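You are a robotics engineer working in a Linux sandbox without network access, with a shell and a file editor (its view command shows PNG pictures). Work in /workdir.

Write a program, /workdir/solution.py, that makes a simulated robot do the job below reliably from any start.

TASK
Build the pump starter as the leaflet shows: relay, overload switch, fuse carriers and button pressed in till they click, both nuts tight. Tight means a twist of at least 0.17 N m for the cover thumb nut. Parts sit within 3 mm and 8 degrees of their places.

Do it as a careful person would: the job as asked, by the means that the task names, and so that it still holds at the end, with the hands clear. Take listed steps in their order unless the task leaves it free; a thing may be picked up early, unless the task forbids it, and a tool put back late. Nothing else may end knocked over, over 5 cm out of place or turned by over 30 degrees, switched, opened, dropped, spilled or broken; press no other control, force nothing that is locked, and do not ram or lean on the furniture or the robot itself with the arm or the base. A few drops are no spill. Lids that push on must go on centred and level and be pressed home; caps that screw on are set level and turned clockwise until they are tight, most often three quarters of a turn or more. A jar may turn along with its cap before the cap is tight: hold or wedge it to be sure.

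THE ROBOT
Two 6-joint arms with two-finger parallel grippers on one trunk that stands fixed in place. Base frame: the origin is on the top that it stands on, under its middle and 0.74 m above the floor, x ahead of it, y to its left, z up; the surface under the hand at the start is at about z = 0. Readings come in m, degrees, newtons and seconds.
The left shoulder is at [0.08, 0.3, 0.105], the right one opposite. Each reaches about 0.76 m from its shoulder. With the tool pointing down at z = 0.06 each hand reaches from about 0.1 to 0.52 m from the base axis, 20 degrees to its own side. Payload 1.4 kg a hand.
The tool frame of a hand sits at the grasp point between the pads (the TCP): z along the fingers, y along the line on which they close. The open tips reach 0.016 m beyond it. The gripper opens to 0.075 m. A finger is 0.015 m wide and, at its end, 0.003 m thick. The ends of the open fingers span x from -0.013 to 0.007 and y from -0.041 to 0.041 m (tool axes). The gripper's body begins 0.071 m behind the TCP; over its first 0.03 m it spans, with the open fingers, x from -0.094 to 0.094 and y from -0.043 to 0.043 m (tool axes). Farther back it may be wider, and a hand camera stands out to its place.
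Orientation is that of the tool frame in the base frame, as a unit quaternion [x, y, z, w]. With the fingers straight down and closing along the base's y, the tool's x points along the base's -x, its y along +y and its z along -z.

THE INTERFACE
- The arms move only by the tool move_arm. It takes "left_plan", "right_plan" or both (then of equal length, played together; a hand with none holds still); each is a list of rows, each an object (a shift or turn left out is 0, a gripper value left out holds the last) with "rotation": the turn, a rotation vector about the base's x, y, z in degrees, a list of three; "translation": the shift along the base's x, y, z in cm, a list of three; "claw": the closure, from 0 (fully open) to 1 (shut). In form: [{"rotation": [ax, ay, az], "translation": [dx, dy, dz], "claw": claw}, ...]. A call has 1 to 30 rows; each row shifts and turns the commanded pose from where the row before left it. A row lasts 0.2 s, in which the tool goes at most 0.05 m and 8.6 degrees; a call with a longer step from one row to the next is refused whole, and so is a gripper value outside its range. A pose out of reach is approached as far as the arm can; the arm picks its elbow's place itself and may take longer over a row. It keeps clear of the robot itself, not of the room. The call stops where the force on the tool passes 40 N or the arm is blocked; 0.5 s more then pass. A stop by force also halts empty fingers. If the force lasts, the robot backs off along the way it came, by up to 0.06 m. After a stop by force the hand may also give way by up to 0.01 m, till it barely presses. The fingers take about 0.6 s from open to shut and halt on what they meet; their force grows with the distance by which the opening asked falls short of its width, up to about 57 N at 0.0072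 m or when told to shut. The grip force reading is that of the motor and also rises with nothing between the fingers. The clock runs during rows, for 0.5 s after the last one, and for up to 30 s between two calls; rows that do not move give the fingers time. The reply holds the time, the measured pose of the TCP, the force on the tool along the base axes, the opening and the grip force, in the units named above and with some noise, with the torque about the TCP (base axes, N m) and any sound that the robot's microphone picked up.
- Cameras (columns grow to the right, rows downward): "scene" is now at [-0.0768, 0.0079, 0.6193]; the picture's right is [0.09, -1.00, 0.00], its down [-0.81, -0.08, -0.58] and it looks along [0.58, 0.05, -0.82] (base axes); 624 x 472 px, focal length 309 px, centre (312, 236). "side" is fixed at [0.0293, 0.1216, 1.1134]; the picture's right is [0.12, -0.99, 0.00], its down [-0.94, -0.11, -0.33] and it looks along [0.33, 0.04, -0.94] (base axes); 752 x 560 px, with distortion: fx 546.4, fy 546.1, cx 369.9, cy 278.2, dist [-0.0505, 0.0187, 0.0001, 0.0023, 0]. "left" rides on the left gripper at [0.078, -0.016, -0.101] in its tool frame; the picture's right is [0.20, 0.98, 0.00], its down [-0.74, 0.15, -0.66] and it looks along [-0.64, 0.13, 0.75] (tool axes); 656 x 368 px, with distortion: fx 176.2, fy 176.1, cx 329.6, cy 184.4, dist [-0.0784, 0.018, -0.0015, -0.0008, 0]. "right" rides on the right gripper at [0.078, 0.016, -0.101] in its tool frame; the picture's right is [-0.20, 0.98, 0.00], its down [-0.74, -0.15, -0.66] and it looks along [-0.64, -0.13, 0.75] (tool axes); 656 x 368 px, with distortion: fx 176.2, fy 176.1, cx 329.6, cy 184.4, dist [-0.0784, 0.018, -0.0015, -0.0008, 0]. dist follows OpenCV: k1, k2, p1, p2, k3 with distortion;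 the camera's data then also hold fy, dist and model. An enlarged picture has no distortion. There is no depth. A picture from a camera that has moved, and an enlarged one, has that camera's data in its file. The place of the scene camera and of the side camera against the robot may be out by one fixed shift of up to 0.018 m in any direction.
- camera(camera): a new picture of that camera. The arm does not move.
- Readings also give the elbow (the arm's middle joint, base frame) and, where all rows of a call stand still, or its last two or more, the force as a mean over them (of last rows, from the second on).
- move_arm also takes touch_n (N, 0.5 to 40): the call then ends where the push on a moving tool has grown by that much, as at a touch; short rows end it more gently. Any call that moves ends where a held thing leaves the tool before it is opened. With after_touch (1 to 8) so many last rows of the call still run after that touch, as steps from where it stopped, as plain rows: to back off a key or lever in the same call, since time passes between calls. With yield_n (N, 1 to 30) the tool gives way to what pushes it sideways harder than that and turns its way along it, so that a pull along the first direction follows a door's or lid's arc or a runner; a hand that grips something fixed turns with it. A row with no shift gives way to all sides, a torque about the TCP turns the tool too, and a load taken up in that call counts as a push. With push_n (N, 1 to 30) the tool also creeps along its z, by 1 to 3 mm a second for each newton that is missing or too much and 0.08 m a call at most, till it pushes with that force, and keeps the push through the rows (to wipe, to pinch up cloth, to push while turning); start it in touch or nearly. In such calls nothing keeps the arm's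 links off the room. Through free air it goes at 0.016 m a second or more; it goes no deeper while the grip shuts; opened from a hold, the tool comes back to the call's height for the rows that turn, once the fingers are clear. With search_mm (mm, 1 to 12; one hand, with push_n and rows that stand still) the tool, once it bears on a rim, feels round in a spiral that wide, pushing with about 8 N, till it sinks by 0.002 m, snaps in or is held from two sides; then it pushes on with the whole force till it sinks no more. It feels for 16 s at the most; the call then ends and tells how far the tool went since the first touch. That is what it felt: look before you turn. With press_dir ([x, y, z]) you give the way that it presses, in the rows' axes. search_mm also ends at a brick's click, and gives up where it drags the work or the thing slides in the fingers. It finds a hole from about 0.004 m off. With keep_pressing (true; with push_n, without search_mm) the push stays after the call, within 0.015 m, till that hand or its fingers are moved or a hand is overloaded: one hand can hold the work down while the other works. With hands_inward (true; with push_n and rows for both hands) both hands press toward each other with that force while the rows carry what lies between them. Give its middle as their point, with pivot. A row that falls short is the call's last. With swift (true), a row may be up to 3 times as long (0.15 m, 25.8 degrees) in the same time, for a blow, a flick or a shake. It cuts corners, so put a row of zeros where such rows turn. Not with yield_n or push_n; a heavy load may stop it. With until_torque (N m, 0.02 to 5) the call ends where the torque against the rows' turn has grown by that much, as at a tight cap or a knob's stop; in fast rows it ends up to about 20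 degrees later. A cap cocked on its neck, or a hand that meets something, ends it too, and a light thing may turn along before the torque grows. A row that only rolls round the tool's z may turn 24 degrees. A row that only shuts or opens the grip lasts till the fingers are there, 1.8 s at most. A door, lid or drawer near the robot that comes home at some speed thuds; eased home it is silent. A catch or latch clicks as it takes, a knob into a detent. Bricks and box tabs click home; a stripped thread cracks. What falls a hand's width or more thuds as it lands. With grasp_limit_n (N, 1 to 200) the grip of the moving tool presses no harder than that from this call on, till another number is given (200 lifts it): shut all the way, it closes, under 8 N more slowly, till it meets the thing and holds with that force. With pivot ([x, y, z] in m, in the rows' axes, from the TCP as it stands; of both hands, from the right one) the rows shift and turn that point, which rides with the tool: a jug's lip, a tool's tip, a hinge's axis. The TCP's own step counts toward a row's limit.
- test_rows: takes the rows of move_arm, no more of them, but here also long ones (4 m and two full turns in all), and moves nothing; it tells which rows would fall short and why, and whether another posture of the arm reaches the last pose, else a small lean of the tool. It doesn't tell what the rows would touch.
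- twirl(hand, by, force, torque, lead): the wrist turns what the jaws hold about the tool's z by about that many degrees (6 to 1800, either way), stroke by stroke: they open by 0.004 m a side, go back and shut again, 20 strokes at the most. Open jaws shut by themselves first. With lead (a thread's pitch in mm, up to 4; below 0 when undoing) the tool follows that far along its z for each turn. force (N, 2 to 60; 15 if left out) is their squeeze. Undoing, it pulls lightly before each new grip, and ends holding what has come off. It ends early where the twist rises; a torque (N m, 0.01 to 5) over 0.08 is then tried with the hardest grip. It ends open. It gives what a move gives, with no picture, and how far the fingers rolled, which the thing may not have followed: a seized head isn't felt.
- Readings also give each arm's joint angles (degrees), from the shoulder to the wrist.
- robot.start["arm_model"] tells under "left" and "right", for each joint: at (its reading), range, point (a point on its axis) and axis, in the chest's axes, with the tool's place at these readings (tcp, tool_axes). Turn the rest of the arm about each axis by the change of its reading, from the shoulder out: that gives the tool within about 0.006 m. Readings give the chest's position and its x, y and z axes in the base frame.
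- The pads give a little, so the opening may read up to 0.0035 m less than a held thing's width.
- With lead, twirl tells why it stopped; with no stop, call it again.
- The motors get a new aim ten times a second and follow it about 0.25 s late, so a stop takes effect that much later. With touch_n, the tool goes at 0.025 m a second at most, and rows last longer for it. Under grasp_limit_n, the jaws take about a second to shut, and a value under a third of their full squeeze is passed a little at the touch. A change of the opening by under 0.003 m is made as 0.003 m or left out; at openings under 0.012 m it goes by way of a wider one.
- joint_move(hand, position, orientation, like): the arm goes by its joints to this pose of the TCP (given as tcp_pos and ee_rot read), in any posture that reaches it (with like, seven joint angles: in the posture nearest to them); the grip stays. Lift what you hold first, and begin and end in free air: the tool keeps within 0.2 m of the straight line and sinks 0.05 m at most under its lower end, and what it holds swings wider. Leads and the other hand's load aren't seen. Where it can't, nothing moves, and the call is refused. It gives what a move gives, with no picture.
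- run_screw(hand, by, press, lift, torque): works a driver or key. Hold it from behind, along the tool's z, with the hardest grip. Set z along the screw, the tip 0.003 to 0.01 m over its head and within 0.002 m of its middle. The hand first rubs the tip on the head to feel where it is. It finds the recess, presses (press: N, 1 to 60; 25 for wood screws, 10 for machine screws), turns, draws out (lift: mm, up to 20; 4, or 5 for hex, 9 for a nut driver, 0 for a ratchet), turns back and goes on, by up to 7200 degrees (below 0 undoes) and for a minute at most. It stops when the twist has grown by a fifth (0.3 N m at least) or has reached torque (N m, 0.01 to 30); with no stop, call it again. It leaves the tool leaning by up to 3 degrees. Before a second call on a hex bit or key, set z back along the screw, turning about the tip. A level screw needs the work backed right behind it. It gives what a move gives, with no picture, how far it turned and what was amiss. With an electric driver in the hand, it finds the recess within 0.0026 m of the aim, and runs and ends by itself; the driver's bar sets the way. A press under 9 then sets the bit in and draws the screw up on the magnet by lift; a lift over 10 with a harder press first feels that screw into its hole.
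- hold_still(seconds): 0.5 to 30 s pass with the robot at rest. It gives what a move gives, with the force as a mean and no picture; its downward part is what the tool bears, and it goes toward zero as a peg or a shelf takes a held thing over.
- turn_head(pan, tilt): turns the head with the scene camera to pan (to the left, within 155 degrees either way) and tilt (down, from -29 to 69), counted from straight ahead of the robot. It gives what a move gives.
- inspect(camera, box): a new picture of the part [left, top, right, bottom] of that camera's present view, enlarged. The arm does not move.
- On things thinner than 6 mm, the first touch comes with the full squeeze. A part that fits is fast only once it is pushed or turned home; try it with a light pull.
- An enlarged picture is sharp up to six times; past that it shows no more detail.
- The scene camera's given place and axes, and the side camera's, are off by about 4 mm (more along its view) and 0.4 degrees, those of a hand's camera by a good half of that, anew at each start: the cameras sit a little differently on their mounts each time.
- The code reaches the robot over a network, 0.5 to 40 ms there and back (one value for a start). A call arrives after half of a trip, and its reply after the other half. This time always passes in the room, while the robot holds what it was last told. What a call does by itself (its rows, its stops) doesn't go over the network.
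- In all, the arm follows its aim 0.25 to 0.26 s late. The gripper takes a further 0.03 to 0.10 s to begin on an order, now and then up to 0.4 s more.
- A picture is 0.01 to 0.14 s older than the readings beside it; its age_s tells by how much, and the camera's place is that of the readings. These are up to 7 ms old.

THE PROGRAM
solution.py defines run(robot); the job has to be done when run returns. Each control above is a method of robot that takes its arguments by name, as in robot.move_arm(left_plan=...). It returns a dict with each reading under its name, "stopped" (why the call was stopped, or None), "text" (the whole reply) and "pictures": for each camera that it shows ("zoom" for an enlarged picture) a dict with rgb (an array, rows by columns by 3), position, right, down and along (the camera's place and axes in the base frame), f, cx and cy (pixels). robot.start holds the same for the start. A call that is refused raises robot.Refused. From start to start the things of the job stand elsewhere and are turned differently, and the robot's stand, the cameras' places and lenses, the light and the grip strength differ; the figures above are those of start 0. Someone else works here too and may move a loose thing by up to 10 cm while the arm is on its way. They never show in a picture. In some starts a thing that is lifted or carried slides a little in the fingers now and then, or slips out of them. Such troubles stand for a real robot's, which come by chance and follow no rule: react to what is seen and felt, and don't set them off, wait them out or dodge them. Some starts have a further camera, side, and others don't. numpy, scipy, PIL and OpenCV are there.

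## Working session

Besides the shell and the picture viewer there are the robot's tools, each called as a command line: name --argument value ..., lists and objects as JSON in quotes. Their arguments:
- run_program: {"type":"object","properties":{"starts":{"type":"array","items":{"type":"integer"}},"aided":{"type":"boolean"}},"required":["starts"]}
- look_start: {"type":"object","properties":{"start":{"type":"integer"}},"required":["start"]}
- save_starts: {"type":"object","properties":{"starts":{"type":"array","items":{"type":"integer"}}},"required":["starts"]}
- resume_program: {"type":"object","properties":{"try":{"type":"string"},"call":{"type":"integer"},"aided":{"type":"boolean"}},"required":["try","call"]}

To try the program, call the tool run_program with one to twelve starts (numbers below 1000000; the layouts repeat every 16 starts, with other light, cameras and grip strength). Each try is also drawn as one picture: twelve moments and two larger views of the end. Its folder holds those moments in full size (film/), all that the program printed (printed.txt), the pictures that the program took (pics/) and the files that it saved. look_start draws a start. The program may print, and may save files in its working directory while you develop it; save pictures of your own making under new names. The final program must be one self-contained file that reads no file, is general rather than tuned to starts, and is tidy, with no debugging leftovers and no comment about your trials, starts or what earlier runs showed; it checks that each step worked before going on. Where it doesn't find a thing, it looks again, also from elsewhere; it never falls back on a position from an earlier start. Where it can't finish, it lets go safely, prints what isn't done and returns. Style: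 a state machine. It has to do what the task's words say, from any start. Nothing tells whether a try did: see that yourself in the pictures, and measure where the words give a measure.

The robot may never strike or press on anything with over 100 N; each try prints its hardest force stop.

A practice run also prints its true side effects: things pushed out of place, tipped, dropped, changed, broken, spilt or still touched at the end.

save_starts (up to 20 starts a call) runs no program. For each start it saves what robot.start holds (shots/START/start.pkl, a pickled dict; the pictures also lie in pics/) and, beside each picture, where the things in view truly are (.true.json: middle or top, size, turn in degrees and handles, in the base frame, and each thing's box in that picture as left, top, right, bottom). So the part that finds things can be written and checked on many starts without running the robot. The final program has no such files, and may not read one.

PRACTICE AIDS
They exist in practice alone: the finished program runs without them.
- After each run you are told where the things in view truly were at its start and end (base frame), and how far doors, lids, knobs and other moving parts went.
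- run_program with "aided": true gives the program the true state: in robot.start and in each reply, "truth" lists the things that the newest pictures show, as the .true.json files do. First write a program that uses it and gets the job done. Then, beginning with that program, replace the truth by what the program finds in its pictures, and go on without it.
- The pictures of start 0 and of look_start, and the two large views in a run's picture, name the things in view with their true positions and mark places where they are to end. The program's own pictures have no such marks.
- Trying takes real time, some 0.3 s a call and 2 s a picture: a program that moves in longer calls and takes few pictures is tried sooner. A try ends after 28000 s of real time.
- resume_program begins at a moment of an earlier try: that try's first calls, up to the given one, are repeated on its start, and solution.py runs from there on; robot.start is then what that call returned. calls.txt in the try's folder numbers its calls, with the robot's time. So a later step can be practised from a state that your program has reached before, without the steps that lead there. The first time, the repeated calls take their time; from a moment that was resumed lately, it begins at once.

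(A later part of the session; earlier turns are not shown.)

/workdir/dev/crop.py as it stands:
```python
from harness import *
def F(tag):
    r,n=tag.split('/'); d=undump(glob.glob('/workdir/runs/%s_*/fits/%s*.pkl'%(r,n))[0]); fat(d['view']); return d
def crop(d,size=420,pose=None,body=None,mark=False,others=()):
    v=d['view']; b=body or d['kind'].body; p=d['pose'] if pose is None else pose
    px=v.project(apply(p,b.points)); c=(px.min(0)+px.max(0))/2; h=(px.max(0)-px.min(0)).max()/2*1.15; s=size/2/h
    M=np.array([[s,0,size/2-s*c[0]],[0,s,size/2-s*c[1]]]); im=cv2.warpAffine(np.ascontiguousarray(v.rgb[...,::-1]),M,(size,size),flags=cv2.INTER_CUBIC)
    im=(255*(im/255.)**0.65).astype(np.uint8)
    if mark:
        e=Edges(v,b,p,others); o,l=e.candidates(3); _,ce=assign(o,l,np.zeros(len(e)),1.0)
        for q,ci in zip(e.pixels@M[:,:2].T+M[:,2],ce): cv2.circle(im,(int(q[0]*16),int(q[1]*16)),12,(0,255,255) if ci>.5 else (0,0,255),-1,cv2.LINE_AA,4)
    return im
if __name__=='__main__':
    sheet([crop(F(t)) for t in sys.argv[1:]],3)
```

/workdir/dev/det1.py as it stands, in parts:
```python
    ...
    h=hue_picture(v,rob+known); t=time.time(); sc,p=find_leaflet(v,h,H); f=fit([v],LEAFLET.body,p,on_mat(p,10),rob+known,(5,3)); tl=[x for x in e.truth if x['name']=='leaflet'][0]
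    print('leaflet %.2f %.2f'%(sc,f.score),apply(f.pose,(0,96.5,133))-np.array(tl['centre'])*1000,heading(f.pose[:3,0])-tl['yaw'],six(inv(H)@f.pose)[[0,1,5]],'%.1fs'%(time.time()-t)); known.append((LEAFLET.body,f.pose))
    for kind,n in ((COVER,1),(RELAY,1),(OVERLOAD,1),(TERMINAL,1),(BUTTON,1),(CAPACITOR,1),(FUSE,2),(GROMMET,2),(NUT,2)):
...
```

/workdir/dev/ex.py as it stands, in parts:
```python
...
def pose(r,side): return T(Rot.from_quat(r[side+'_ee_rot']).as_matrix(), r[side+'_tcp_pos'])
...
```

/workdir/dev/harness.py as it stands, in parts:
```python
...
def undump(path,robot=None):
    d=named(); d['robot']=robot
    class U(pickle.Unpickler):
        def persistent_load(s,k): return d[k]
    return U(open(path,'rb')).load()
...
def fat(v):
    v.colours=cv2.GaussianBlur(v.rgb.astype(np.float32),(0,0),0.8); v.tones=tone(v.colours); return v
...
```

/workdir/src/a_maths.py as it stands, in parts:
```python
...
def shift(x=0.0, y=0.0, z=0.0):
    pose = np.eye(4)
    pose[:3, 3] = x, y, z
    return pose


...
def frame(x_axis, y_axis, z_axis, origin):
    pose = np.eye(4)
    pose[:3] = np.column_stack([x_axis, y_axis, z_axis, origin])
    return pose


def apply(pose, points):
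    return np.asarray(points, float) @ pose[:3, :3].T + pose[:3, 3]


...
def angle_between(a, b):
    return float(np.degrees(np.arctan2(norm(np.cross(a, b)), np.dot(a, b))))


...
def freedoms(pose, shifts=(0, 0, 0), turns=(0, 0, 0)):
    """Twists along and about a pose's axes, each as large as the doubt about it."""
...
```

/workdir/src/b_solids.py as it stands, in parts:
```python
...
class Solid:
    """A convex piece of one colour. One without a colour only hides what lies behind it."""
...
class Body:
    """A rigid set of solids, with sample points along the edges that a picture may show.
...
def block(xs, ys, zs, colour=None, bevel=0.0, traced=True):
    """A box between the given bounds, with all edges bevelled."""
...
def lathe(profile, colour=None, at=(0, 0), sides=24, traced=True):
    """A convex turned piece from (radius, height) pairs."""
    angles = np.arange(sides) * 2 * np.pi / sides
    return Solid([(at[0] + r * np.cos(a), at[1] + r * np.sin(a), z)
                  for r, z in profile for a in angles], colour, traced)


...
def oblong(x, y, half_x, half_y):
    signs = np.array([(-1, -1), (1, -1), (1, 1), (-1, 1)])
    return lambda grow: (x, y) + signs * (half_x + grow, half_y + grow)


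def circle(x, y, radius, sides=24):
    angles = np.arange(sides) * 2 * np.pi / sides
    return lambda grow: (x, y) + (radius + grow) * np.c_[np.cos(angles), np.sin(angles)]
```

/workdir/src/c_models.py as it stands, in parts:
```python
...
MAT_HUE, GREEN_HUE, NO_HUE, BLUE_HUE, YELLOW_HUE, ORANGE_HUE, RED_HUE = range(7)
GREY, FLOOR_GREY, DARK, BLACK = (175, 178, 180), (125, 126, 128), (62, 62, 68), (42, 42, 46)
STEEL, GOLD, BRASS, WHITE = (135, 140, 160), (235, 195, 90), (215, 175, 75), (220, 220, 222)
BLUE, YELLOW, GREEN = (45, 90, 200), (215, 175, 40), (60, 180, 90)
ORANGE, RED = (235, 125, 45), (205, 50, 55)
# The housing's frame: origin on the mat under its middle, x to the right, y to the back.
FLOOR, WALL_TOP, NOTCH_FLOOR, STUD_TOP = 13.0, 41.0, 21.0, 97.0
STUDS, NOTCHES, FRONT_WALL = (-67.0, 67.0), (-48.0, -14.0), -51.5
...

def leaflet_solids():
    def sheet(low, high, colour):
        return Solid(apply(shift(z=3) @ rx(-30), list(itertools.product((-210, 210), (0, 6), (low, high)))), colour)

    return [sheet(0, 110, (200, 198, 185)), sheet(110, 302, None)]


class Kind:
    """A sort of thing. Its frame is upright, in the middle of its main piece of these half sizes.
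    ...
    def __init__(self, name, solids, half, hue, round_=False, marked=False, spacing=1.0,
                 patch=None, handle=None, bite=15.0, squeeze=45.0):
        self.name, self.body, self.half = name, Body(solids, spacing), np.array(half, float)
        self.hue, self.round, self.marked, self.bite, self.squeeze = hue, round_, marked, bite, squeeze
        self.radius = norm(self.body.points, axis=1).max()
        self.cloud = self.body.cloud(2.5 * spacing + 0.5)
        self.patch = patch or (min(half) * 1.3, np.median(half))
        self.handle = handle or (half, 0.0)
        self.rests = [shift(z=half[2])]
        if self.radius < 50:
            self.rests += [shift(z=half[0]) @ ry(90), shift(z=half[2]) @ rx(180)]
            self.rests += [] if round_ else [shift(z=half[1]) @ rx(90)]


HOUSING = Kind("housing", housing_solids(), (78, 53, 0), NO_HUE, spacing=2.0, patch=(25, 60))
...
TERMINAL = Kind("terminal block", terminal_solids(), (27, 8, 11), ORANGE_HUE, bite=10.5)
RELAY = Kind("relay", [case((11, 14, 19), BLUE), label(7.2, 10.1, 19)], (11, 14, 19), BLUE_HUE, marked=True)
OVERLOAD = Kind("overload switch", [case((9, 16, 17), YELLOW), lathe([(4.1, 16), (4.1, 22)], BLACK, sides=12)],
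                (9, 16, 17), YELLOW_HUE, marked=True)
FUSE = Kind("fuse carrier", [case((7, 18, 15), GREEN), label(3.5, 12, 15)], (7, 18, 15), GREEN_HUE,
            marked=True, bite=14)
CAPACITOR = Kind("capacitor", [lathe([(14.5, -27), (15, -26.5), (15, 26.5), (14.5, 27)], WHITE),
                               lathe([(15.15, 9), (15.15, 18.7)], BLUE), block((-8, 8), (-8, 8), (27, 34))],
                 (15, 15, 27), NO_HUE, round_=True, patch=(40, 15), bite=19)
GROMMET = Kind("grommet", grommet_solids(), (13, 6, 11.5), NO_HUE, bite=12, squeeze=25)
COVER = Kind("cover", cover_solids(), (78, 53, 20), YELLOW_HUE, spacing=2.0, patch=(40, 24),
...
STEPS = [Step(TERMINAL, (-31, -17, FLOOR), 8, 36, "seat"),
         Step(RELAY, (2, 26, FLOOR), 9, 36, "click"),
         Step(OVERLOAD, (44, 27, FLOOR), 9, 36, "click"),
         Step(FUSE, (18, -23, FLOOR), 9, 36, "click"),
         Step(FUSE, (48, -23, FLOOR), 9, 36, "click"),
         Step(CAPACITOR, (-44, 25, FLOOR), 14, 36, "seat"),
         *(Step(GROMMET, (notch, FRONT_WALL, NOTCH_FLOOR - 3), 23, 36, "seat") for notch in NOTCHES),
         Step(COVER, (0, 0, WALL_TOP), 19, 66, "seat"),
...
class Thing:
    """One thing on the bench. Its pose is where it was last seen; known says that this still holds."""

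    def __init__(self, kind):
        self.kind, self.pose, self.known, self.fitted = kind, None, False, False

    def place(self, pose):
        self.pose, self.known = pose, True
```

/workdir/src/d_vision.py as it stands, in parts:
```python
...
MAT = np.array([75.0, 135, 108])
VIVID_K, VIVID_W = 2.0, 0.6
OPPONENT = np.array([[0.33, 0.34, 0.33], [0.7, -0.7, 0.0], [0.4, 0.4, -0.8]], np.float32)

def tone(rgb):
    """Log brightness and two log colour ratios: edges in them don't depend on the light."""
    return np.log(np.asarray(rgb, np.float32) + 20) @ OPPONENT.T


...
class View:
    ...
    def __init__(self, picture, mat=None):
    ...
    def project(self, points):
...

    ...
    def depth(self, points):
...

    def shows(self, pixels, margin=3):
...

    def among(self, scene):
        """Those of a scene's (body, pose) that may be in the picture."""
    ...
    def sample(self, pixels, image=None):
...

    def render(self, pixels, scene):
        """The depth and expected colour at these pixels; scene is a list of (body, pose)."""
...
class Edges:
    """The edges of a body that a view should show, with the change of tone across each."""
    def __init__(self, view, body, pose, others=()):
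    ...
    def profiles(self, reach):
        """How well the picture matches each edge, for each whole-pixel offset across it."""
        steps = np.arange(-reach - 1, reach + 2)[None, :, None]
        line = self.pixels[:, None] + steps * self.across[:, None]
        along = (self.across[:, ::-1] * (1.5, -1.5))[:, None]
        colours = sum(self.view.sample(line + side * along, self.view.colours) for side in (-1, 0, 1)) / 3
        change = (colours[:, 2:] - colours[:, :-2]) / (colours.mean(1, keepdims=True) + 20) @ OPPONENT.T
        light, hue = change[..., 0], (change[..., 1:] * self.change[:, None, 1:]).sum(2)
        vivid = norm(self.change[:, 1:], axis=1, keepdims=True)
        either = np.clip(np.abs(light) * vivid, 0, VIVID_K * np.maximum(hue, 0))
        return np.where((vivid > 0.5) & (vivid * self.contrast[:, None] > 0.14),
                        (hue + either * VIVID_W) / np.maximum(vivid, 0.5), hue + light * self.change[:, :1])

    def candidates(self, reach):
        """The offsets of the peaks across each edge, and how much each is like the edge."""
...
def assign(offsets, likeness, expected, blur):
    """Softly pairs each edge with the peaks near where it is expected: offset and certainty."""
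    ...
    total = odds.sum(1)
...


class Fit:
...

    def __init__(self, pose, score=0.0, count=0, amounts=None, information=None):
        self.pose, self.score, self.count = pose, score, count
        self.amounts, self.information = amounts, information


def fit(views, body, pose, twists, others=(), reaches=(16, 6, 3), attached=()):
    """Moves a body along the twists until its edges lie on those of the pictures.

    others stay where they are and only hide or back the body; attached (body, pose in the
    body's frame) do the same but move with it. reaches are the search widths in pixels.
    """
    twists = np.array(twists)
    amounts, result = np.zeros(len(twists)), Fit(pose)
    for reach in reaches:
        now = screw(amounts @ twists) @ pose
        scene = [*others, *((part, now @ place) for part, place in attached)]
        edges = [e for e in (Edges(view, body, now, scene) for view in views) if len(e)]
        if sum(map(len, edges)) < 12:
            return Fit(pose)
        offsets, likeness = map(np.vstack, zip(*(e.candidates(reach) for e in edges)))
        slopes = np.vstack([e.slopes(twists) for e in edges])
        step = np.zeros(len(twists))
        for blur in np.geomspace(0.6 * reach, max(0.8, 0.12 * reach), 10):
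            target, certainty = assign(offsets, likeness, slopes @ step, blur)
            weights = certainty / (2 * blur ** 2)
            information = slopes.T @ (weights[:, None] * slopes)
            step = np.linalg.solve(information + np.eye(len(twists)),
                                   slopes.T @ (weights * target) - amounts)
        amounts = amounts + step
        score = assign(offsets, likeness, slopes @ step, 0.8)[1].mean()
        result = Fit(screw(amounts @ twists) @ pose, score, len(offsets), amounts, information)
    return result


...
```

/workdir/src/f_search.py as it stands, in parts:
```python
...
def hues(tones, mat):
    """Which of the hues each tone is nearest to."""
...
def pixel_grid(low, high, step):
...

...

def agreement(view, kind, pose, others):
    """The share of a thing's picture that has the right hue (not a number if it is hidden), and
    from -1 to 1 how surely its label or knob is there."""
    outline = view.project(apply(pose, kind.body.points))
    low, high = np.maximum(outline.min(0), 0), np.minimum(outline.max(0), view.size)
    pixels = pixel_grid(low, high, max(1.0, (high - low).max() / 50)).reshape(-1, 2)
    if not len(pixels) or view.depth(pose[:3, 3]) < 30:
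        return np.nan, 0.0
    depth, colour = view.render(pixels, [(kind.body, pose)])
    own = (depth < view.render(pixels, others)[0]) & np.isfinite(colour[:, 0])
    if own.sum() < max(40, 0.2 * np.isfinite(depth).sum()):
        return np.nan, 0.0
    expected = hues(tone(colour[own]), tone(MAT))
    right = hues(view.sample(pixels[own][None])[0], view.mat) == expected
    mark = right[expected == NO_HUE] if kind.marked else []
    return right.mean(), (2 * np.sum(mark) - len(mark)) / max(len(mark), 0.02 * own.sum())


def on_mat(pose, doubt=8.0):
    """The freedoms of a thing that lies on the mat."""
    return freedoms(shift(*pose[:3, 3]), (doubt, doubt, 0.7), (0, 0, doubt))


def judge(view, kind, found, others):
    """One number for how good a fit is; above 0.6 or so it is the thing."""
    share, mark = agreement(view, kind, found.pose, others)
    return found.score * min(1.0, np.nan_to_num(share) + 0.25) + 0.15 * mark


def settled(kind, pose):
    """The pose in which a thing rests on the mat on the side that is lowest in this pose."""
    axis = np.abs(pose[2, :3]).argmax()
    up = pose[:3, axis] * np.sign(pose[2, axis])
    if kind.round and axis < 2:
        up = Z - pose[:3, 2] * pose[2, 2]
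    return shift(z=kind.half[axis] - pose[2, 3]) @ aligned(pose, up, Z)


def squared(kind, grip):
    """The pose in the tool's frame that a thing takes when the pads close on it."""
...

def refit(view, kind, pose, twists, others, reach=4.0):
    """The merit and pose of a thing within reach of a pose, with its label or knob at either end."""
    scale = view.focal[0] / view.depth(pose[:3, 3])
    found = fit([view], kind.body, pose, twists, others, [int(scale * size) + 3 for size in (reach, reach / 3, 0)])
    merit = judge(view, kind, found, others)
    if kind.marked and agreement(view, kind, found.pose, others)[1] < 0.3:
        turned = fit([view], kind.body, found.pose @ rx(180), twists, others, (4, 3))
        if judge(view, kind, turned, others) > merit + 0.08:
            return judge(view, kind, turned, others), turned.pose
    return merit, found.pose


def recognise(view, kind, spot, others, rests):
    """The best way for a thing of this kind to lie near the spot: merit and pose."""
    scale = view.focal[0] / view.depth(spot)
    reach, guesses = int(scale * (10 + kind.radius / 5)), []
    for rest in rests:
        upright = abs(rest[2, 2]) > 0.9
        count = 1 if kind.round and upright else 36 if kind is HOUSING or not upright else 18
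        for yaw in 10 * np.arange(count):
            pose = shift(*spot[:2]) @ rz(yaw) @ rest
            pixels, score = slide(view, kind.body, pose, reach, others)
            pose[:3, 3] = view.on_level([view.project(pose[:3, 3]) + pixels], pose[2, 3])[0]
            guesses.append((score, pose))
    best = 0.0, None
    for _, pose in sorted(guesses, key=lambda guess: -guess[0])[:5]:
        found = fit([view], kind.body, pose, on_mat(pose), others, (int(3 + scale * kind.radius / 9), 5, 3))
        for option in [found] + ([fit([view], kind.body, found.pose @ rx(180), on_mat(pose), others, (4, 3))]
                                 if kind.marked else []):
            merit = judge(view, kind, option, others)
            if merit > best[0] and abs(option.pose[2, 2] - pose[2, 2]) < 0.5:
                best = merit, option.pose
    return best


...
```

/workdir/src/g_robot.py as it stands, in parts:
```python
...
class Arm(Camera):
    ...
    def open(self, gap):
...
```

View /tmp/a.png

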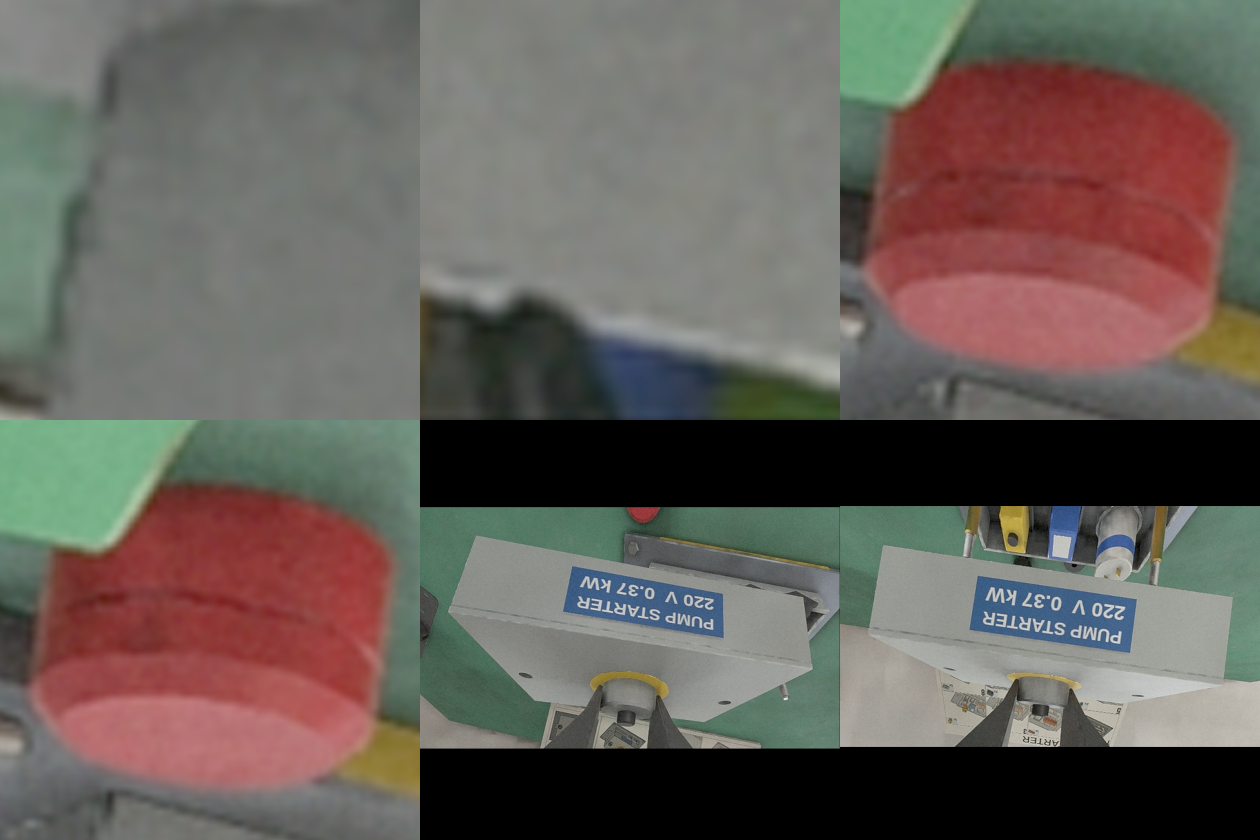

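```bash
cd /workdir; python3 - <<'E'
p='src/c_models.py'; s=open(p).read()
a=s.index("FLOOR, WALL_TOP"); b=s.index("def leaflet_solids")
s=s[:a]+'''FLOOR, WALL_TOP, NOTCH_FLOOR, STUD_TOP = 12.3, 41.0, 20.5, 96.7
STUDS, NOTCHES, FRONT_WALL = (-67.0, 67.0), (-48.0, -14.0), -51.5
BEVEL, FILM = 0.95, 0.01


def housing_solids():
    solids = [block((-105, 105), (-70.1, 70.1), (0, 8.1), STEEL),
              block((-77, 77), (-52, 52), (8, FLOOR), FLOOR_GREY, traced=False),
              block((-78, 78), (50, 53.05), (6, WALL_TOP), GREY),
              block((-78, 78), (-53.05, -50), (6, NOTCH_FLOOR), GREY)]
    for span in ((-78, -58.1), (-37.9, -24.1), (-3.9, 78)):
        solids.append(block(span, (-53.05, -50), (NOTCH_FLOOR - 2, WALL_TOP), GREY))
    for side, stud in zip((-1, 1), STUDS):
        solids += [block((side * 75.05, side * 78), (-53.05, 53.05), (6, WALL_TOP), GREY),
                   lathe([(3.8, 12), (3.8, 76.5), (3.3, 77)], BRASS, (stud, 0), 16),
                   lathe([(2.7, 75), (2.7, STUD_TOP - 1), (1.7, STUD_TOP)], WHITE, (stud, 0), 16),
                   block((side * 78, side * 95), (-11, 11), (8, 14))]
        solids += [lathe([(6, 8), (6, 12)], None, (side * 96, y), 8) for y in (-61.5, 61.5)]

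    def wall(thickness, top):
        return [(0, FLOOR), (0, top - 1.3), (0.7, top), (thickness, top), (thickness, FLOOR)]

    for x, y, half_x, half_y in ((2, 26, 11, 14), (44, 27, 9, 16), (18, -23, 7, 18), (48, -23, 7, 18)):
        solids += rim(oblong(x, y, half_x + 0.7, half_y + 0.7), wall(2.45, 21.7), FLOOR_GREY)
        solids += [block((x - half_x / 2, x + half_x / 2), (v - 2, v + 2), (FLOOR - FILM, FLOOR + 0.7), GOLD)
                   for v in (y - half_y / 2, y + half_y / 2)]
    solids += rim(oblong(-31, -17, 27.5, 8.5), wall(3, 20.9), GREY)
    solids += rim(circle(-44, 25, 15.3), wall(3.2, 26.9), GREY)
    return solids


def case(half, colour):
    return block(*((-size, size) for size in half), colour, BEVEL)


def label(half_x, half_y, top):
    return block((-half_x, half_x), (-half_y, half_y), (top - FILM, top + 0.2), WHITE)


def terminal_solids():
    solids = [case((27, 7.95, 11.1), ORANGE)]
    for x in (-20, -10, 0, 10, 20):
        solids += [lathe([(2.7, 11.1 - FILM), (2.7, 11.5)], STEEL, (x, 0), 12),
                   block((x - 2.25, x + 2.25), (-7.95 - FILM, 7.95 + FILM), (-0.5, 4.7), BLACK)]
    return solids


def capacitor_solids():
    return [lathe([(13.7, -27.4), (15, -26.1), (15, 26.1), (13.7, 27.4)], WHITE, sides=36),
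            lathe([(15 + FILM, 8.4), (15 + FILM, 18.2)], BLUE, sides=36), lathe([(9, 27), (9, 34)], sides=8)]


def grommet_solids():
    cheeks = [block((-13, 13), (side * 2.05, side * 6.1), (-11.45, 11.45), BLACK, BEVEL) for side in (-1, 1)]
    return cheeks + [block((-9.7, 9.7), (-3.5, 3.5), (-8.2, 11.4), BLACK, 0.6)]


def cover_solids():
    return [block((-78, 78), (-53, 53), (-20, 20), GREY, 0.4), lathe([(25.9, 0), (25.9, 20 + FILM)], YELLOW, sides=36),
            lathe([(18.1, 20), (18.1, 34.3)], GREY, sides=36), lathe([(6, 34.3 - FILM), (6, 43)], DARK, sides=12),
            block((-35, 35), (-53 - FILM, 53 + FILM), (-12, 12), BLUE),
            *(lathe([(3.3, 0), (3.3, 20 + FILM)], (10, 10, 10), (stud, 0), 12) for stud in STUDS)]


'''+s[b:]
s=s.replace('''        self.hue, self.round,''','''        self.outline = Body(solids, 0.7 * spacing, relief=0.0)
        self.mark = marked and Body([Solid(solids[0].points, solids[0].colour, traced=False), solids[1]], relief=0.0)
        self.hue, self.round,''')
s=s.replace('''[case((11, 14, 19), BLUE), label(7.2, 10.1, 19)]''','''[case((10.92, 13.92, 19), BLUE), label(7, 10, 19)]''')
s=s.replace('''[case((9, 16, 17), YELLOW), lathe([(4.1, 16), (4.1, 22)], BLACK, sides=12)],''','''[case((8.93, 16, 17), YELLOW),
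                                    lathe([(4.4, 17 - FILM), (4.4, 21.7), (4, 22.1)], BLACK, sides=16)],''')
s=s.replace('''[case((7, 18, 15), GREEN), label(3.5, 12, 15)]''','''[case((6.95, 18, 15), GREEN), label(3.1, 11.1, 15)]''')
a=s.index('CAPACITOR = '); b=s.index('GROMMET = ')
s=s[:a]+'''CAPACITOR = Kind("capacitor", capacitor_solids(), (15, 15, 27.4), NO_HUE, round_=True, patch=(40, 15), bite=19)\n'''+s[b:]
s=s.replace("NOTCH_FLOOR - 3), 23, 36","WALL_TOP - 23), 23, 36")
open(p,'w').write(s)
E
cd dev; cat > t.py <<'E'
from crop import *
from pm1 import items_for
def scene(d,skip):
    return d['others']+[(k.body,p) for k,p in d['things'] if not(k is skip[0] and norm(p[:3,3]-skip[1][:3,3])<10)]+[(PALMS[s],t) for s,t,g,h,gr in d['arms']]
for f in sorted(glob.glob('/workdir/runs/01[5-8]_*/fits/*hous.pkl')):
    d=undump(f); v=fat(d['view']); H=d['start']
    if f.split('/')[-3][:3]=='017' and int(f.split('/')[-1][:4])>255 or f.split('/')[-3][:3]=='018' and int(f.split('/')[-1][:4])>290: continue
    held=[(h.body,t@g) for s,t,gp,h,g in d['arms'] if h]
    r=fit([v],HOUSING.body,d['pose'],freedoms(d['pose']@shift(z=25),(6,6,6),(2,2,2)),v.among(scene(d,(HOUSING,H))+held),(4,3))
    out='%s %.2f %4d %s'%(f.split('/')[-3][:3]+f.split('/')[-1][:5],r.score,r.count,six(inv(d['pose'])@r.pose))
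    print(out)
    for k,p in d['things']:
        if k in(TERMINAL,RELAY,OVERLOAD,CAPACITOR) and np.abs((inv(H)@p)[:2,3]).max()<60:
            st=[s for s in STEPS if s.kind is k][0]; q=r.pose@inv(H)@p; q0=r.pose@st.seat; q[:3,3]=q0[:3,3]
            if v.shows(v.project(apply(q,k.body.points))).mean()<.9: continue
            oth=[(b,r.pose@inv(H)@x) for b,x in scene(d,(k,p)) if b not in PALMS.values() and b.colour is None] if 0 else scene(d,(k,p))+held
            g=fit([v],k.outline,q,freedoms(q,(3,3,3),(3,3,3)),v.among(oth),(8,4,3))
            e=six(inv(r.pose)@g.pose@inv(inv(r.pose)@q)); los=apply(inv(r.pose),v.pose[:3,3])-st.seat[:3,3]; dl=(inv(r.pose)@g.pose)[:3,3]-st.seat[:3,3]
            print('      %-10s %.2f %3d sc %.1f'%(k.name[:9],g.score,g.count,v.focal[0]/v.depth(q[:3,3])),dl,e[3:],'toward cam %.2f'%(dl@los/norm(los)))
E
python3 t.py
```

```text
0150070_ 0.81 1713 [ 0.6   0.05 -0.55 -0.05 -0.4  -0.08]
0150075_ 0.76 1096 [ 0.42  0.05 -0.15  0.01 -0.39 -0.03]
0150082_ 0.74 1345 [ 0.61  0.05 -0.33  0.06 -0.38 -0.04]
      terminal   0.92 353 sc 1.8 [ 1.72  1.52 -1.93] [ 4.77 -2.26 -0.24] toward cam -2.70
0150128_ 0.77 1918 [-0.03  0.27 -0.44  0.35  0.02 -0.06]
      terminal   0.85 439 sc 2.0 [ 0.26 -0.3   2.34] [ 0.31 -0.89 -0.72] toward cam 2.30
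0150132_ 0.75 1209 [-0.03  0.33 -0.39  0.07  0.1   0.12]
      terminal   0.88 426 sc 3.3 [-0.4   0.04  0.91] [-0.    0.58 -0.19] toward cam 0.63
0150142_ 0.77 1681 [-0.05  0.27 -0.25  0.31  0.   -0.1 ]
      terminal   0.86 445 sc 1.6 [-0.4   0.11  1.07] [-0.27  0.59 -0.25] toward cam 0.68
      relay      0.90 327 sc 1.3 [-0.61 -0.06  1.12] [0.86 2.56 0.75] toward cam 0.75
0160172_ 0.80 1765 [-0.22  0.24 -0.5   0.16  0.18 -0.01]
      terminal   0.91 359 sc 1.8 [-1.66  2.36 -2.08] [8.54 1.31 0.21] toward cam -3.01
      relay      0.93 262 sc 1.6 [ 0.84 -0.87  2.79] [ 0.33  0.47 -0.27] toward cam 3.01
0160176_ 0.72 1014 [-0.3   0.2  -0.38 -0.01  0.11  0.06]
      terminal   0.81 333 sc 3.1 [-0.1   0.13  0.44] [-0.43  0.11  0.35] toward cam 0.27
      relay      0.86 273 sc 2.8 [ 0.38 -0.54  1.82] [0.07 0.82 0.28] toward cam 1.85
0160187_ 0.74 1056 [-0.27  0.23 -0.34  0.07  0.02  0.07]
      relay      0.91 262 sc 2.8 [ 0.99 -1.03  2.15] [-0.2   0.08 -0.3 ] toward cam 2.56
0160195_ 0.72  978 [-0.31  0.18 -0.39 -0.05  0.24  0.15]
      relay      0.88 289 sc 3.0 [ 0.39 -0.45  1.43] [ 0.07  0.56 -0.47] toward cam 1.46
0160198_ 0.77 1733 [-0.21  0.26 -0.4   0.25  0.04 -0.02]
      terminal   0.77 400 sc 2.0 [-2.54  1.71 -2.04] [2.81 2.2  1.03] toward cam -3.45
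      relay      0.90 220 sc 1.7 [ 0.67 -0.61  1.92] [ 0.41  0.66 -1.16] toward cam 2.05
      overload   0.87 296 sc 1.8 [-0.88  1.99  0.92] [5.64 2.92 1.62] toward cam -0.44
0180221_ 0.79 1761 [ 0.38  0.21 -0.42  0.19 -0.29 -0.  ]
      terminal   0.92 344 sc 1.9 [ 2.52  2.93 -4.1 ] [ 8.33 -2.77 -0.2 ] toward cam -5.23
      relay      0.91 320 sc 1.5 [-6.04 -3.79  8.07] [-0.36  2.72  0.66] toward cam 10.72
      overload   0.89 249 sc 1.4 [0.01 0.05 1.33] [-0.25 -0.76  0.24] toward cam 0.93
0180225_ 0.72 1381 [ 0.12  0.06 -0.01  0.17 -0.12  0.05]
      terminal   0.81 402 sc 2.6 [ 0.49  0.36 -0.28] [-0.83 -0.36 -0.26] toward cam -0.55
      relay      0.94 191 sc 2.0 [-0.91 -0.9   2.06] [ 0.31 -0.46 -0.  ] toward cam 2.36
      overload   0.85 194 sc 1.8 [-0.53 -0.4   1.61] [-0.15 -0.19 -0.  ] toward cam 1.52
0180231_ 0.70 1219 [-0.   -0.06  0.13  0.08 -0.1   0.1 ]
      terminal   0.83 401 sc 2.9 [0.27 0.34 0.34] [ 0.01 -0.43 -0.28] toward cam 0.05
      relay      0.95 122 sc 2.3 [-0.01 -0.39  1.13] [ 0.02 -0.52 -0.46] toward cam 0.93
      overload   0.85 165 sc 2.0 [ 0.35 -0.05  1.11] [ 0.95 -2.52  1.31] toward cam 0.41
0180234_ 0.74 1595 [ 0.49  0.21 -0.35  0.18 -0.31 -0.01]
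      terminal   0.80 349 sc 1.9 [ 2.55  2.24 -3.53] [ 3.41 -1.85 -0.59] toward cam -4.71
      relay      0.90 239 sc 1.5 [1.71 0.87 0.54] [ 1.44 -4.9   0.88] toward cam -0.93
      overload   0.87 202 sc 1.4 [-0.16  0.11  1.33] [ 0.6  -0.72  0.72] toward cam 0.91
      capacitor  0.91 255 sc 1.8 [-0.41 -0.87  2.41] [ 0.35 -0.15 -0.96] toward cam 2.47
0180246_ 0.69 1081 [ 0.06  0.15 -0.15  0.14 -0.4  -0.05]
      terminal   0.91 381 sc 1.4 [0.16 0.82 1.63] [ 4.15 -1.35 -0.14] toward cam 1.48
      relay      0.92 304 sc 1.8 [-0.42 -0.77  2.38] [ 0.21 -0.68 -0.49] toward cam 2.34
      capacitor  0.93 220 sc 1.5 [-0.7  -0.12  1.38] [ 1.78 -0.04  0.25] toward cam 0.85
0180251_ 0.79  451 [-0.51  0.1  -0.92  0.34  0.45 -0.1 ]
      terminal   0.92 320 sc 3.0 [-0.41  1.02  0.17] [2.61 0.35 0.5 ] toward cam -0.17
      capacitor  0.94 251 sc 3.2 [ 0.65 -0.89  2.56] [ 0.   -0.26  0.43] toward cam 2.54
0180258_ 0.74  429 [-0.47  0.15 -0.84  0.24  0.24 -0.05]
      terminal   0.90 350 sc 3.4 [-1.37  1.5  -0.99] [4.3  0.96 0.41] toward cam -1.76
0180261_ 0.65 1061 [ 0.04  0.16 -0.25  0.26 -0.03 -0.02]
      terminal   0.92 421 sc 1.4 [-2.25  1.49 -1.51] [ 4.73  0.58 -0.15] toward cam -2.56
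      relay      0.94 261 sc 1.8 [-0.49 -0.86  2.24] [-0.43 -1.28 -0.37] toward cam 2.12
      capacitor  0.94 249 sc 1.4 [-0.83 -0.72  1.65] [0.3  0.27 0.01] toward cam 1.02
0180273_ 0.68 1285 [-0.34  0.27 -0.44  0.35  0.05 -0.06]
      terminal   0.91 435 sc 1.3 [-4.08  1.26 -3.57] [3.45 2.36 0.51] toward cam -5.44
      relay      0.94 263 sc 1.7 [ 1.22 -0.91  2.52] [-0.22  0.12  0.16] toward cam 2.91
      overload   0.87 171 sc 2.3 [ 1.01 -0.88  2.69] [-0.38 -0.41  2.01] toward cam 2.99
      capacitor  0.91 272 sc 1.4 [ 0.5  -0.86  2.09] [ 0.37  1.1  -0.56] toward cam 1.96
0180277_ 0.78  729 [-0.16  0.12 -0.08 -0.18 -0.21  0.17]
      terminal   0.87 322 sc 2.5 [-6.24  1.7  -3.63] [3.33 2.23 0.39] toward cam -7.28
      capacitor  0.94 302 sc 2.6 [ 0.85 -0.89  1.85] [ 0.13  0.59 -0.42] toward cam 1.89
0180286_ 0.74  699 [-0.49  0.2  -0.27  0.04 -0.12  0.08]
      terminal   0.86 299 sc 2.7 [-9.05  2.65 -4.82] [5.79 2.78 1.24] toward cam -10.40
      capacitor  0.94 305 sc 2.7 [ 0.83 -0.85  1.64] [ 0.1   0.47 -0.91] toward cam 1.71
0180289_ 0.66 1340 [-0.39  0.24 -0.49  0.3   0.03 -0.04]
      terminal   0.89 331 sc 1.3 [-4.96  1.65 -3.16] [3.81 2.48 0.24] toward cam -5.93
      relay      0.93 263 sc 1.7 [ 0.86 -0.6   1.8 ] [0.01 0.22 0.23] toward cam 2.00
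      overload   0.87 149 sc 2.4 [ 0.9  -0.7   2.46] [-0.36 -1.43  0.56] toward cam 2.64
      capacitor  0.93 286 sc 1.4 [ 0.6  -0.89  1.76] [ 0.08  0.72 -0.64] toward cam 1.70
```

```bash
cd /workdir/dev; cat > t2.py <<'E'
from crop import *
def scene(d,skip):
    return d['others']+[(k.body,p) for k,p in d['things'] if not(k is skip[0] and norm(p[:3,3]-skip[1][:3,3])<10)]+[(PALMS[s],t) for s,t,g,h,gr in d['arms']]
last=None
for f in sorted(glob.glob('/workdir/runs/01[3-8]_*/fits/*.pkl')):
    if 'hous' in f or 'cover' in f: continue
    d=undump(f); k=d['kind']; a=[x for x in d['arms'] if x[3] is k]
    if not a or d['merit']<.5 or f.split('/')[-3][:3]=='017' and int(f.split('/')[-1][:4])>270: continue
    side,tool,gap,_,grip=a[0]
    if norm((tool@grip)[:3,3]-d['pose'][:3,3])>12: continue
    v=fat(d['view']); pose=tool@squared(k,inv(tool)@d['pose']); pads=frame(*tool[:3,:3].T,pose[:3,3])
    g=fit([v],k.outline,pose,freedoms(pads,(3,.4,3),(.3,5,.3)),v.among(scene(d,(None,None))),(12,6,3))
    G=inv(tool)@g.pose; ax=np.abs(G[2,:3]).argmax(); pitch=np.degrees(np.arctan2(G[0,ax],G[2,ax])); pitch=(pitch+45)%90-45
    H=[p for kk,p in d['things'] if kk is HOUSING][0]; st=[s for s in STEPS if s.kind is k]; rel=min([(inv(H)@g.pose)[:3,3]-s.seat[:3,3] for s in st],key=norm)
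    old=inv(tool)@d['pose']
    print(f.split('/')[-3][:3],f.split('/')[-1][:4],'%-6s %.2f %3d sc %.1f'%(k.name[:6],g.score,g.count,v.focal[0]/v.depth(pose[:3,3])),'new',G[:3,3],'pitch %.1f'%pitch,'old',old[:3,3],rel if norm(rel)<25 else '')
E
python3 t2.py
```

```text
013 0068 termin 0.83 318 sc 4.3 new [-3.36 -0.13 16.44] pitch -0.6 old [-3.51 -0.11 16.63] 
013 0071 termin 0.85 342 sc 4.3 new [-3.77 -0.26 16.98] pitch -0.9 old [-4.26 -0.44 17.65] 
013 0075 termin 0.81 318 sc 2.8 new [-4.38  0.09 17.72] pitch -1.5 old [-3.56 -0.68 16.67] [-0.47  0.99 16.62]
013 0083 termin 0.79 313 sc 2.9 new [-4.16  0.13 17.43] pitch -1.4 old [-2.67 -1.01 15.6 ] [-0.2   2.9   7.33]
013 0090 termin 0.80 297 sc 2.8 new [-5.98  0.53 22.5 ] pitch -2.9 old [-1.21 -1.55 16.68] [2.65 6.09 4.74]
013 0098 termin 0.79 299 sc 2.8 new [-4.06  0.21 20.26] pitch -1.3 old [-0.36 -2.05 15.63] [3.59 2.33 7.2 ]
013 0103 termin 0.82 296 sc 2.8 new [-4.88  0.41 21.18] pitch -2.1 old [ 0.86 -2.84 14.08] [4.1  3.46 6.47]
015 0071 termin 0.84 348 sc 4.3 new [-3.74 -0.16 19.58] pitch -0.9 old [-3.87 -0.18 19.69] 
015 0075 termin 0.80 325 sc 2.8 new [-3.89  0.24 19.74] pitch -1.3 old [-3.96  0.   19.76] [-0.36  1.52 12.41]
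015 0092 relay  0.91 167 sc 5.1 new [-2.59 -0.15  9.12] pitch 0.5 old [-3.34  0.08 10.3 ] 
015 0095 relay  0.92 163 sc 5.1 new [-2.68 -0.14  9.27] pitch 0.3 old [-3.69  0.17 10.78] 
015 0109 relay  0.93 153 sc 5.0 new [-0.66 -0.08 14.34] pitch -35.8 old [-0.76 -0.33 14.78] 
015 0112 relay  0.59 184 sc 5.1 new [ 4.43 -0.07 12.33] pitch -33.7 old [ 1.93 -0.22 16.39] 
015 0126 relay  0.83 259 sc 4.9 new [ 0.66 -0.08 17.56] pitch 11.8 old [-0.18  0.1  18.78] 
015 0129 relay  0.86 258 sc 4.9 new [ 0.74 -0.12 17.42] pitch 11.8 old [-0.16 -0.01 18.71] 
015 0132 relay  0.87 288 sc 3.0 new [ 0.54  0.21 17.78] pitch 11.8 old [ 0.4  -0.37 18.01] [-2.07 -1.01 15.46]
016 0152 overlo 0.80 254 sc 7.0 new [-1.69 -0.02 14.73] pitch 43.3 old [-0.14 -0.94 12.23] 
016 0155 overlo 0.78 256 sc 6.7 new [-1.44 -0.05 14.45] pitch 43.4 old [-1.52 -0.21 14.5 ] 
016 0170 overlo 0.84 196 sc 5.0 new [-4.17 -0.1  15.89] pitch -0.7 old [-5.13  0.09 17.16] 
016 0173 overlo 0.85 204 sc 5.0 new [-4.33 -0.05 16.09] pitch -0.4 old [-5.41 -0.15 17.52] 
016 0176 overlo 0.82 219 sc 3.1 new [-4.98  0.35 16.79] pitch -0.1 old [-4.02 -0.26 16.09] [ 0.24 -1.39 15.44]
016 0187 overlo 0.82 219 sc 3.0 new [-5.49  0.48 17.27] pitch -0.2 old [-2.99 -0.46 15.09] [0.28 4.71 7.86]
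016 0195 overlo 0.84 157 sc 3.2 new [-4.16 -0.02 15.87] pitch 0.5 old [-2.85 -0.41 14.98] [-0.06 -0.34  0.78]
017 0220 fuse c 0.88 159 sc 6.1 new [-0.58  0.01 10.79] pitch 10.3 old [-1.47  0.05 12.09] 
017 0223 fuse c 0.86 161 sc 6.1 new [-0.13 -0.07 10.11] pitch 11.2 old [-1.24  0.16 11.69] 
017 0237 fuse c 0.95 132 sc 5.8 new [-1.03 -0.11 16.19] pitch -35.8 old [-1.37 -0.12 16.7 ] 
017 0240 fuse c 0.94 132 sc 5.9 new [-1.   -0.06 16.35] pitch -34.7 old [-0.87 -0.19 16.45] 
017 0254 fuse c 0.89 193 sc 5.0 new [-4.09 -0.01  9.53] pitch -0.5 old [-5.65  0.29 11.75] 
017 0257 fuse c 0.88 196 sc 4.9 new [-4.34 -0.09 12.92] pitch -1.9 old [-6.22  0.31 15.92] 
017 0260 fuse c 0.90 215 sc 3.1 new [-4.6  -0.04 13.22] pitch -2.1 old [-6.37  0.32 16.07] [-0.09 -1.04 17.49]
017 0265 fuse c 0.88 171 sc 3.2 new [-4.09 -0.03 12.66] pitch -0.8 old [-7.25  0.69 16.79] [ 0.3  -8.11  9.66]
018 0219 capaci 0.87 338 sc 4.0 new [ 1.13 -0.06 24.72] pitch 12.1 old [ 0.79  0.07 25.67] 
018 0222 capaci 0.86 317 sc 4.1 new [ 1.12 -0.09 24.77] pitch 12.2 old [ 1.04 -0.04 25.35] 
018 0225 capaci 0.87 261 sc 2.6 new [ 1.1  -0.09 24.76] pitch 12.3 old [ 1.07 -0.1  25.16] [ 0.82 -1.29 19.09]
018 0231 capaci 0.75 171 sc 2.7 new [ 1.01 -0.03 24.75] pitch 12.0 old [ 1.53 -0.43 24.31] [-0.38 -1.24  2.79]
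018 0244 gromme 0.95  97 sc 6.2 new [-0.4  -0.09 13.31] pitch 12.9 old [-0.88  0.   14.4 ] 
018 0247 gromme 0.86  74 sc 6.1 new [-0.46 -0.08 13.42] pitch 12.3 old [-0.83 -0.01 13.96] 
018 0251 gromme 0.80  93 sc 3.1 new [-1.39  0.18 14.81] pitch 9.4 old [-1.74  0.27 15.54] 
018 0258 gromme 0.73  89 sc 3.3 new [-0.99  0.04 14.23] pitch 10.8 old [-1.75  0.2  15.52] [ 2.72 -0.44 18.61]
018 0271 gromme 0.94 100 sc 6.3 new [ 1.7  -0.13 11.42] pitch 24.5 old [ 0.28  0.13 13.9 ] 
018 0274 gromme 0.74  92 sc 6.3 new [ 1.01  0.09 12.55] pitch 22.5 old [ 0.55  0.26 13.32] 
018 0277 gromme 0.84  68 sc 3.0 new [ 0.71  0.13 12.87] pitch 22.1 old [ 0.29 -0.   13.7 ] 
018 0286 gromme 0.77  88 sc 3.2 new [ 1.53 -0.12 11.66] pitch 25.0 old [ 0.58  0.14 13.32] [ 3.14 -0.33 19.44]
```

```bash
cd /workdir; python3 - <<'E'
p='src/c_models.py'; s=open(p).read()
a=s.index('def terminal_solids'); b=s.index('def grommet_solids')
s=s[:a]+'''def terminal_solids():
    return [case((27, 8, 11), ORANGE)] + [lathe([(2.7, 11 - FILM), (2.7, 11.4)], STEEL, (x, 0), 12)
                                          for x in (-20, -10, 0, 10, 20)]


def capacitor_solids():
    return [lathe([(14, -27.3), (15.15, -26.15), (15.15, 26.15), (14, 27.3)], WHITE, sides=36),
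            lathe([(15.15 + FILM, 8.6), (15.15 + FILM, 18.5)], BLUE, sides=36), lathe([(9, 27), (9, 34)], sides=8)]


'''+s[b:]
s=s.replace("(10.92, 13.92, 19)","(11, 14, 19)").replace("(8.93, 16, 17)","(9, 16, 17)").replace("(6.95, 18, 15)","(7, 18, 15)").replace("(15, 15, 27.4)","(15, 15, 27.3)")
s=s.replace('''    """One thing on the bench. Its pose is where it was last seen; known says that this still holds."""
''','''    """One thing on the bench. Its pose is where it was last seen; known says that this still holds.

    belief is how much speaks for its label or knob being at the top of that pose.
    """
''').replace("self.kind, self.pose, self.known, self.fitted = kind, None, False, False","self.kind, self.pose, self.known, self.fitted, self.belief = kind, None, False, False, 0.0")
open(p,'w').write(s)

p='src/d_vision.py'; s=open(p).read()
s=s.replace("VIVID_K, VIVID_W = 2.0, 0.6\n","").replace('''        either = np.clip(np.abs(light) * vivid, 0, VIVID_K * np.maximum(hue, 0))
        return np.where((vivid > 0.5) & (vivid * self.contrast[:, None] > 0.14),
                        (hue + either * VIVID_W) / np.maximum(vivid, 0.5), hue + light * self.change[:, :1])
''','''        lighter_or_darker = np.clip(0.6 * np.abs(light) * vivid, 0, 1.2 * np.maximum(hue, 0))
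        return np.where((vivid > 0.5) & (vivid * self.contrast[:, None] > 0.14),
                        (hue + lighter_or_darker) / np.maximum(vivid, 0.5), hue + light * self.change[:, :1])
''')
s=s.replace('''        """How well the picture matches each edge, for each whole-pixel offset across it."""''','''        """How well the picture matches each edge, for each whole-pixel offset across it.

        Where the hue changes, it doesn't matter which side is the lighter one.
        """''')
s=s.replace("weights = certainty / (2 * blur ** 2)","weights = certainty / (2 * blur ** 2) * min(1, INDEPENDENT_EDGES / len(offsets))")
s=s.replace("OPPONENT =","INDEPENDENT_EDGES = 200\nOPPONENT =")
s=s.replace('''    def __init__(self, pose, score=0.0, count=0, amounts=None, information=None):
        self.pose, self.score, self.count = pose, score, count
        self.amounts, self.information = amounts, information
''','''    def __init__(self, pose, score=0.0, count=0):
        self.pose, self.score, self.count = pose, score, count
''').replace(", score, len(offsets), amounts, information)",", score, len(offsets))")
open(p,'w').write(s)

p='src/f_search.py'; s=open(p).read()
a=s.index('def agreement'); b=s.index('def on_mat')
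s=s[:a]+'''def agreement(view, kind, pose, others):
    """The share of a thing's picture that has the right hue; not a number if it is hidden."""
    outline = view.project(apply(pose, kind.body.points))
    low, high = np.maximum(outline.min(0), 0), np.minimum(outline.max(0), view.size)
    pixels = pixel_grid(low, high, max(1.0, (high - low).max() / 50)).reshape(-1, 2)
    if not len(pixels) or view.depth(pose[:3, 3]) < 30:
        return np.nan
    depth, colour = view.render(pixels, [(kind.body, pose)])
    own = (depth < view.render(pixels, others)[0]) & np.isfinite(colour[:, 0])
    if own.sum() < max(40, 0.2 * np.isfinite(depth).sum()):
        return np.nan
    return np.mean(hues(view.sample(pixels[own][None])[0], view.mat) == hues(tone(colour[own]), tone(MAT)))


def mark_evidence(view, kind, pose, others):
    """From -1 to 1, how surely the label or knob is at the top of this pose and not at its foot."""
    for sign, end in ((1, pose), (-1, pose @ rx(180))):
        sight = view.pose[:3, 3] - apply(end, Z * kind.half[2])
        breadth = view.focal[0] * (sight @ end[:3, 2]) / (sight @ sight)
        if breadth > 0.6 and angle_between(sight, end[:3, 2]) < 76:
            edges = Edges(view, kind.mark, end, others)
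            if len(edges) > 5:
                matched = assign(*edges.candidates(3), np.zeros(len(edges)), 1.0)[1].mean()
                return sign * np.clip((matched - 0.45) / 0.25, -1, 1) * min(1, len(edges) / 25, breadth / 1.2)
    return 0.0


def oriented(part, view, pose, others):
    """The pose, turned end for end if what has been seen of the part's label or knob says so."""
    if part.kind.marked:
        belief = part.belief + mark_evidence(view, part.kind, pose, others)
        part.belief = min(abs(belief), 1.4)
        return pose @ rx(180) if belief < 0 else pose
    return pose


'''+s[b:]
s=s.replace('''    share, mark = agreement(view, kind, found.pose, others)
    return found.score * min(1.0, np.nan_to_num(share) + 0.25) + 0.15 * mark
''','''    return found.score * min(1.0, np.nan_to_num(agreement(view, kind, found.pose, others)) + 0.25)
''')
a=s.index('def refit'); b=s.index('def recognise')
s=s[:a]+'''def refit(view, part, pose, twists, others, reach=4.0):
    """The merit and pose of a part that is within reach of a pose."""
    kind, scale = part.kind, view.focal[0] / view.depth(pose[:3, 3])
    found = fit([view], kind.outline, pose, twists, others, [int(scale * size) + 3 for size in (reach, reach / 3, 0)])
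    if kind.marked and judge(view, kind, found, others) > 0.45:
        pose = oriented(part, view, found.pose, others)
        if pose is not found.pose:
            found = fit([view], kind.outline, pose, twists, others, (4, 3))
    return judge(view, kind, found, others), found.pose


'''+s[b:]
open(p,'w').write(s)
E
cd dev; cat > t.py <<'E'
from crop import *
def scene(d):
    return d['others']+[(k.body,p) for k,p in d['things'] if not(k is d['kind'] and norm(p[:3,3]-d['start'][:3,3])<14)]+[(PALMS[s],t) for s,t,g,h,gr in d['arms']]
ims=[]
for f in sorted(glob.glob('/workdir/runs/01[3-8]_*/fits/*.pkl')):
    if not any(n in f for n in('relay','overl','fuse')): continue
    d=undump(f); k=d['kind']
    if d['merit']<.5: continue
    v=fat(d['view']); oth=v.among(scene(d)); p=d['pose']
    g=fit([v],k.outline,p,freedoms(p,(2,2,2),(2,2,2)),oth,(8,4,3)); e=mark_evidence(v,k,g.pose,oth)
    im=crop(d,150); cv2.putText(im,'%.2f %.2f'%(e,judge(v,k,g,oth)),(2,12),0,.45,(0,255,255),1)
    px=v.project(apply(p,k.body.points)); c=(px.min(0)+px.max(0))/2; s=75/((px.max(0)-px.min(0)).max()/2*1.15)
    q=(v.project(apply(g.pose,Z*k.half[2]*(1 if e>=0 else -1)))-c)*s+75
    if e: cv2.circle(im,tuple(q.astype(int)),3,(255,0,255),-1)
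    ims.append(im)
sheet(ims,9)
E
python3 t.py
```

```text
(no output)
```

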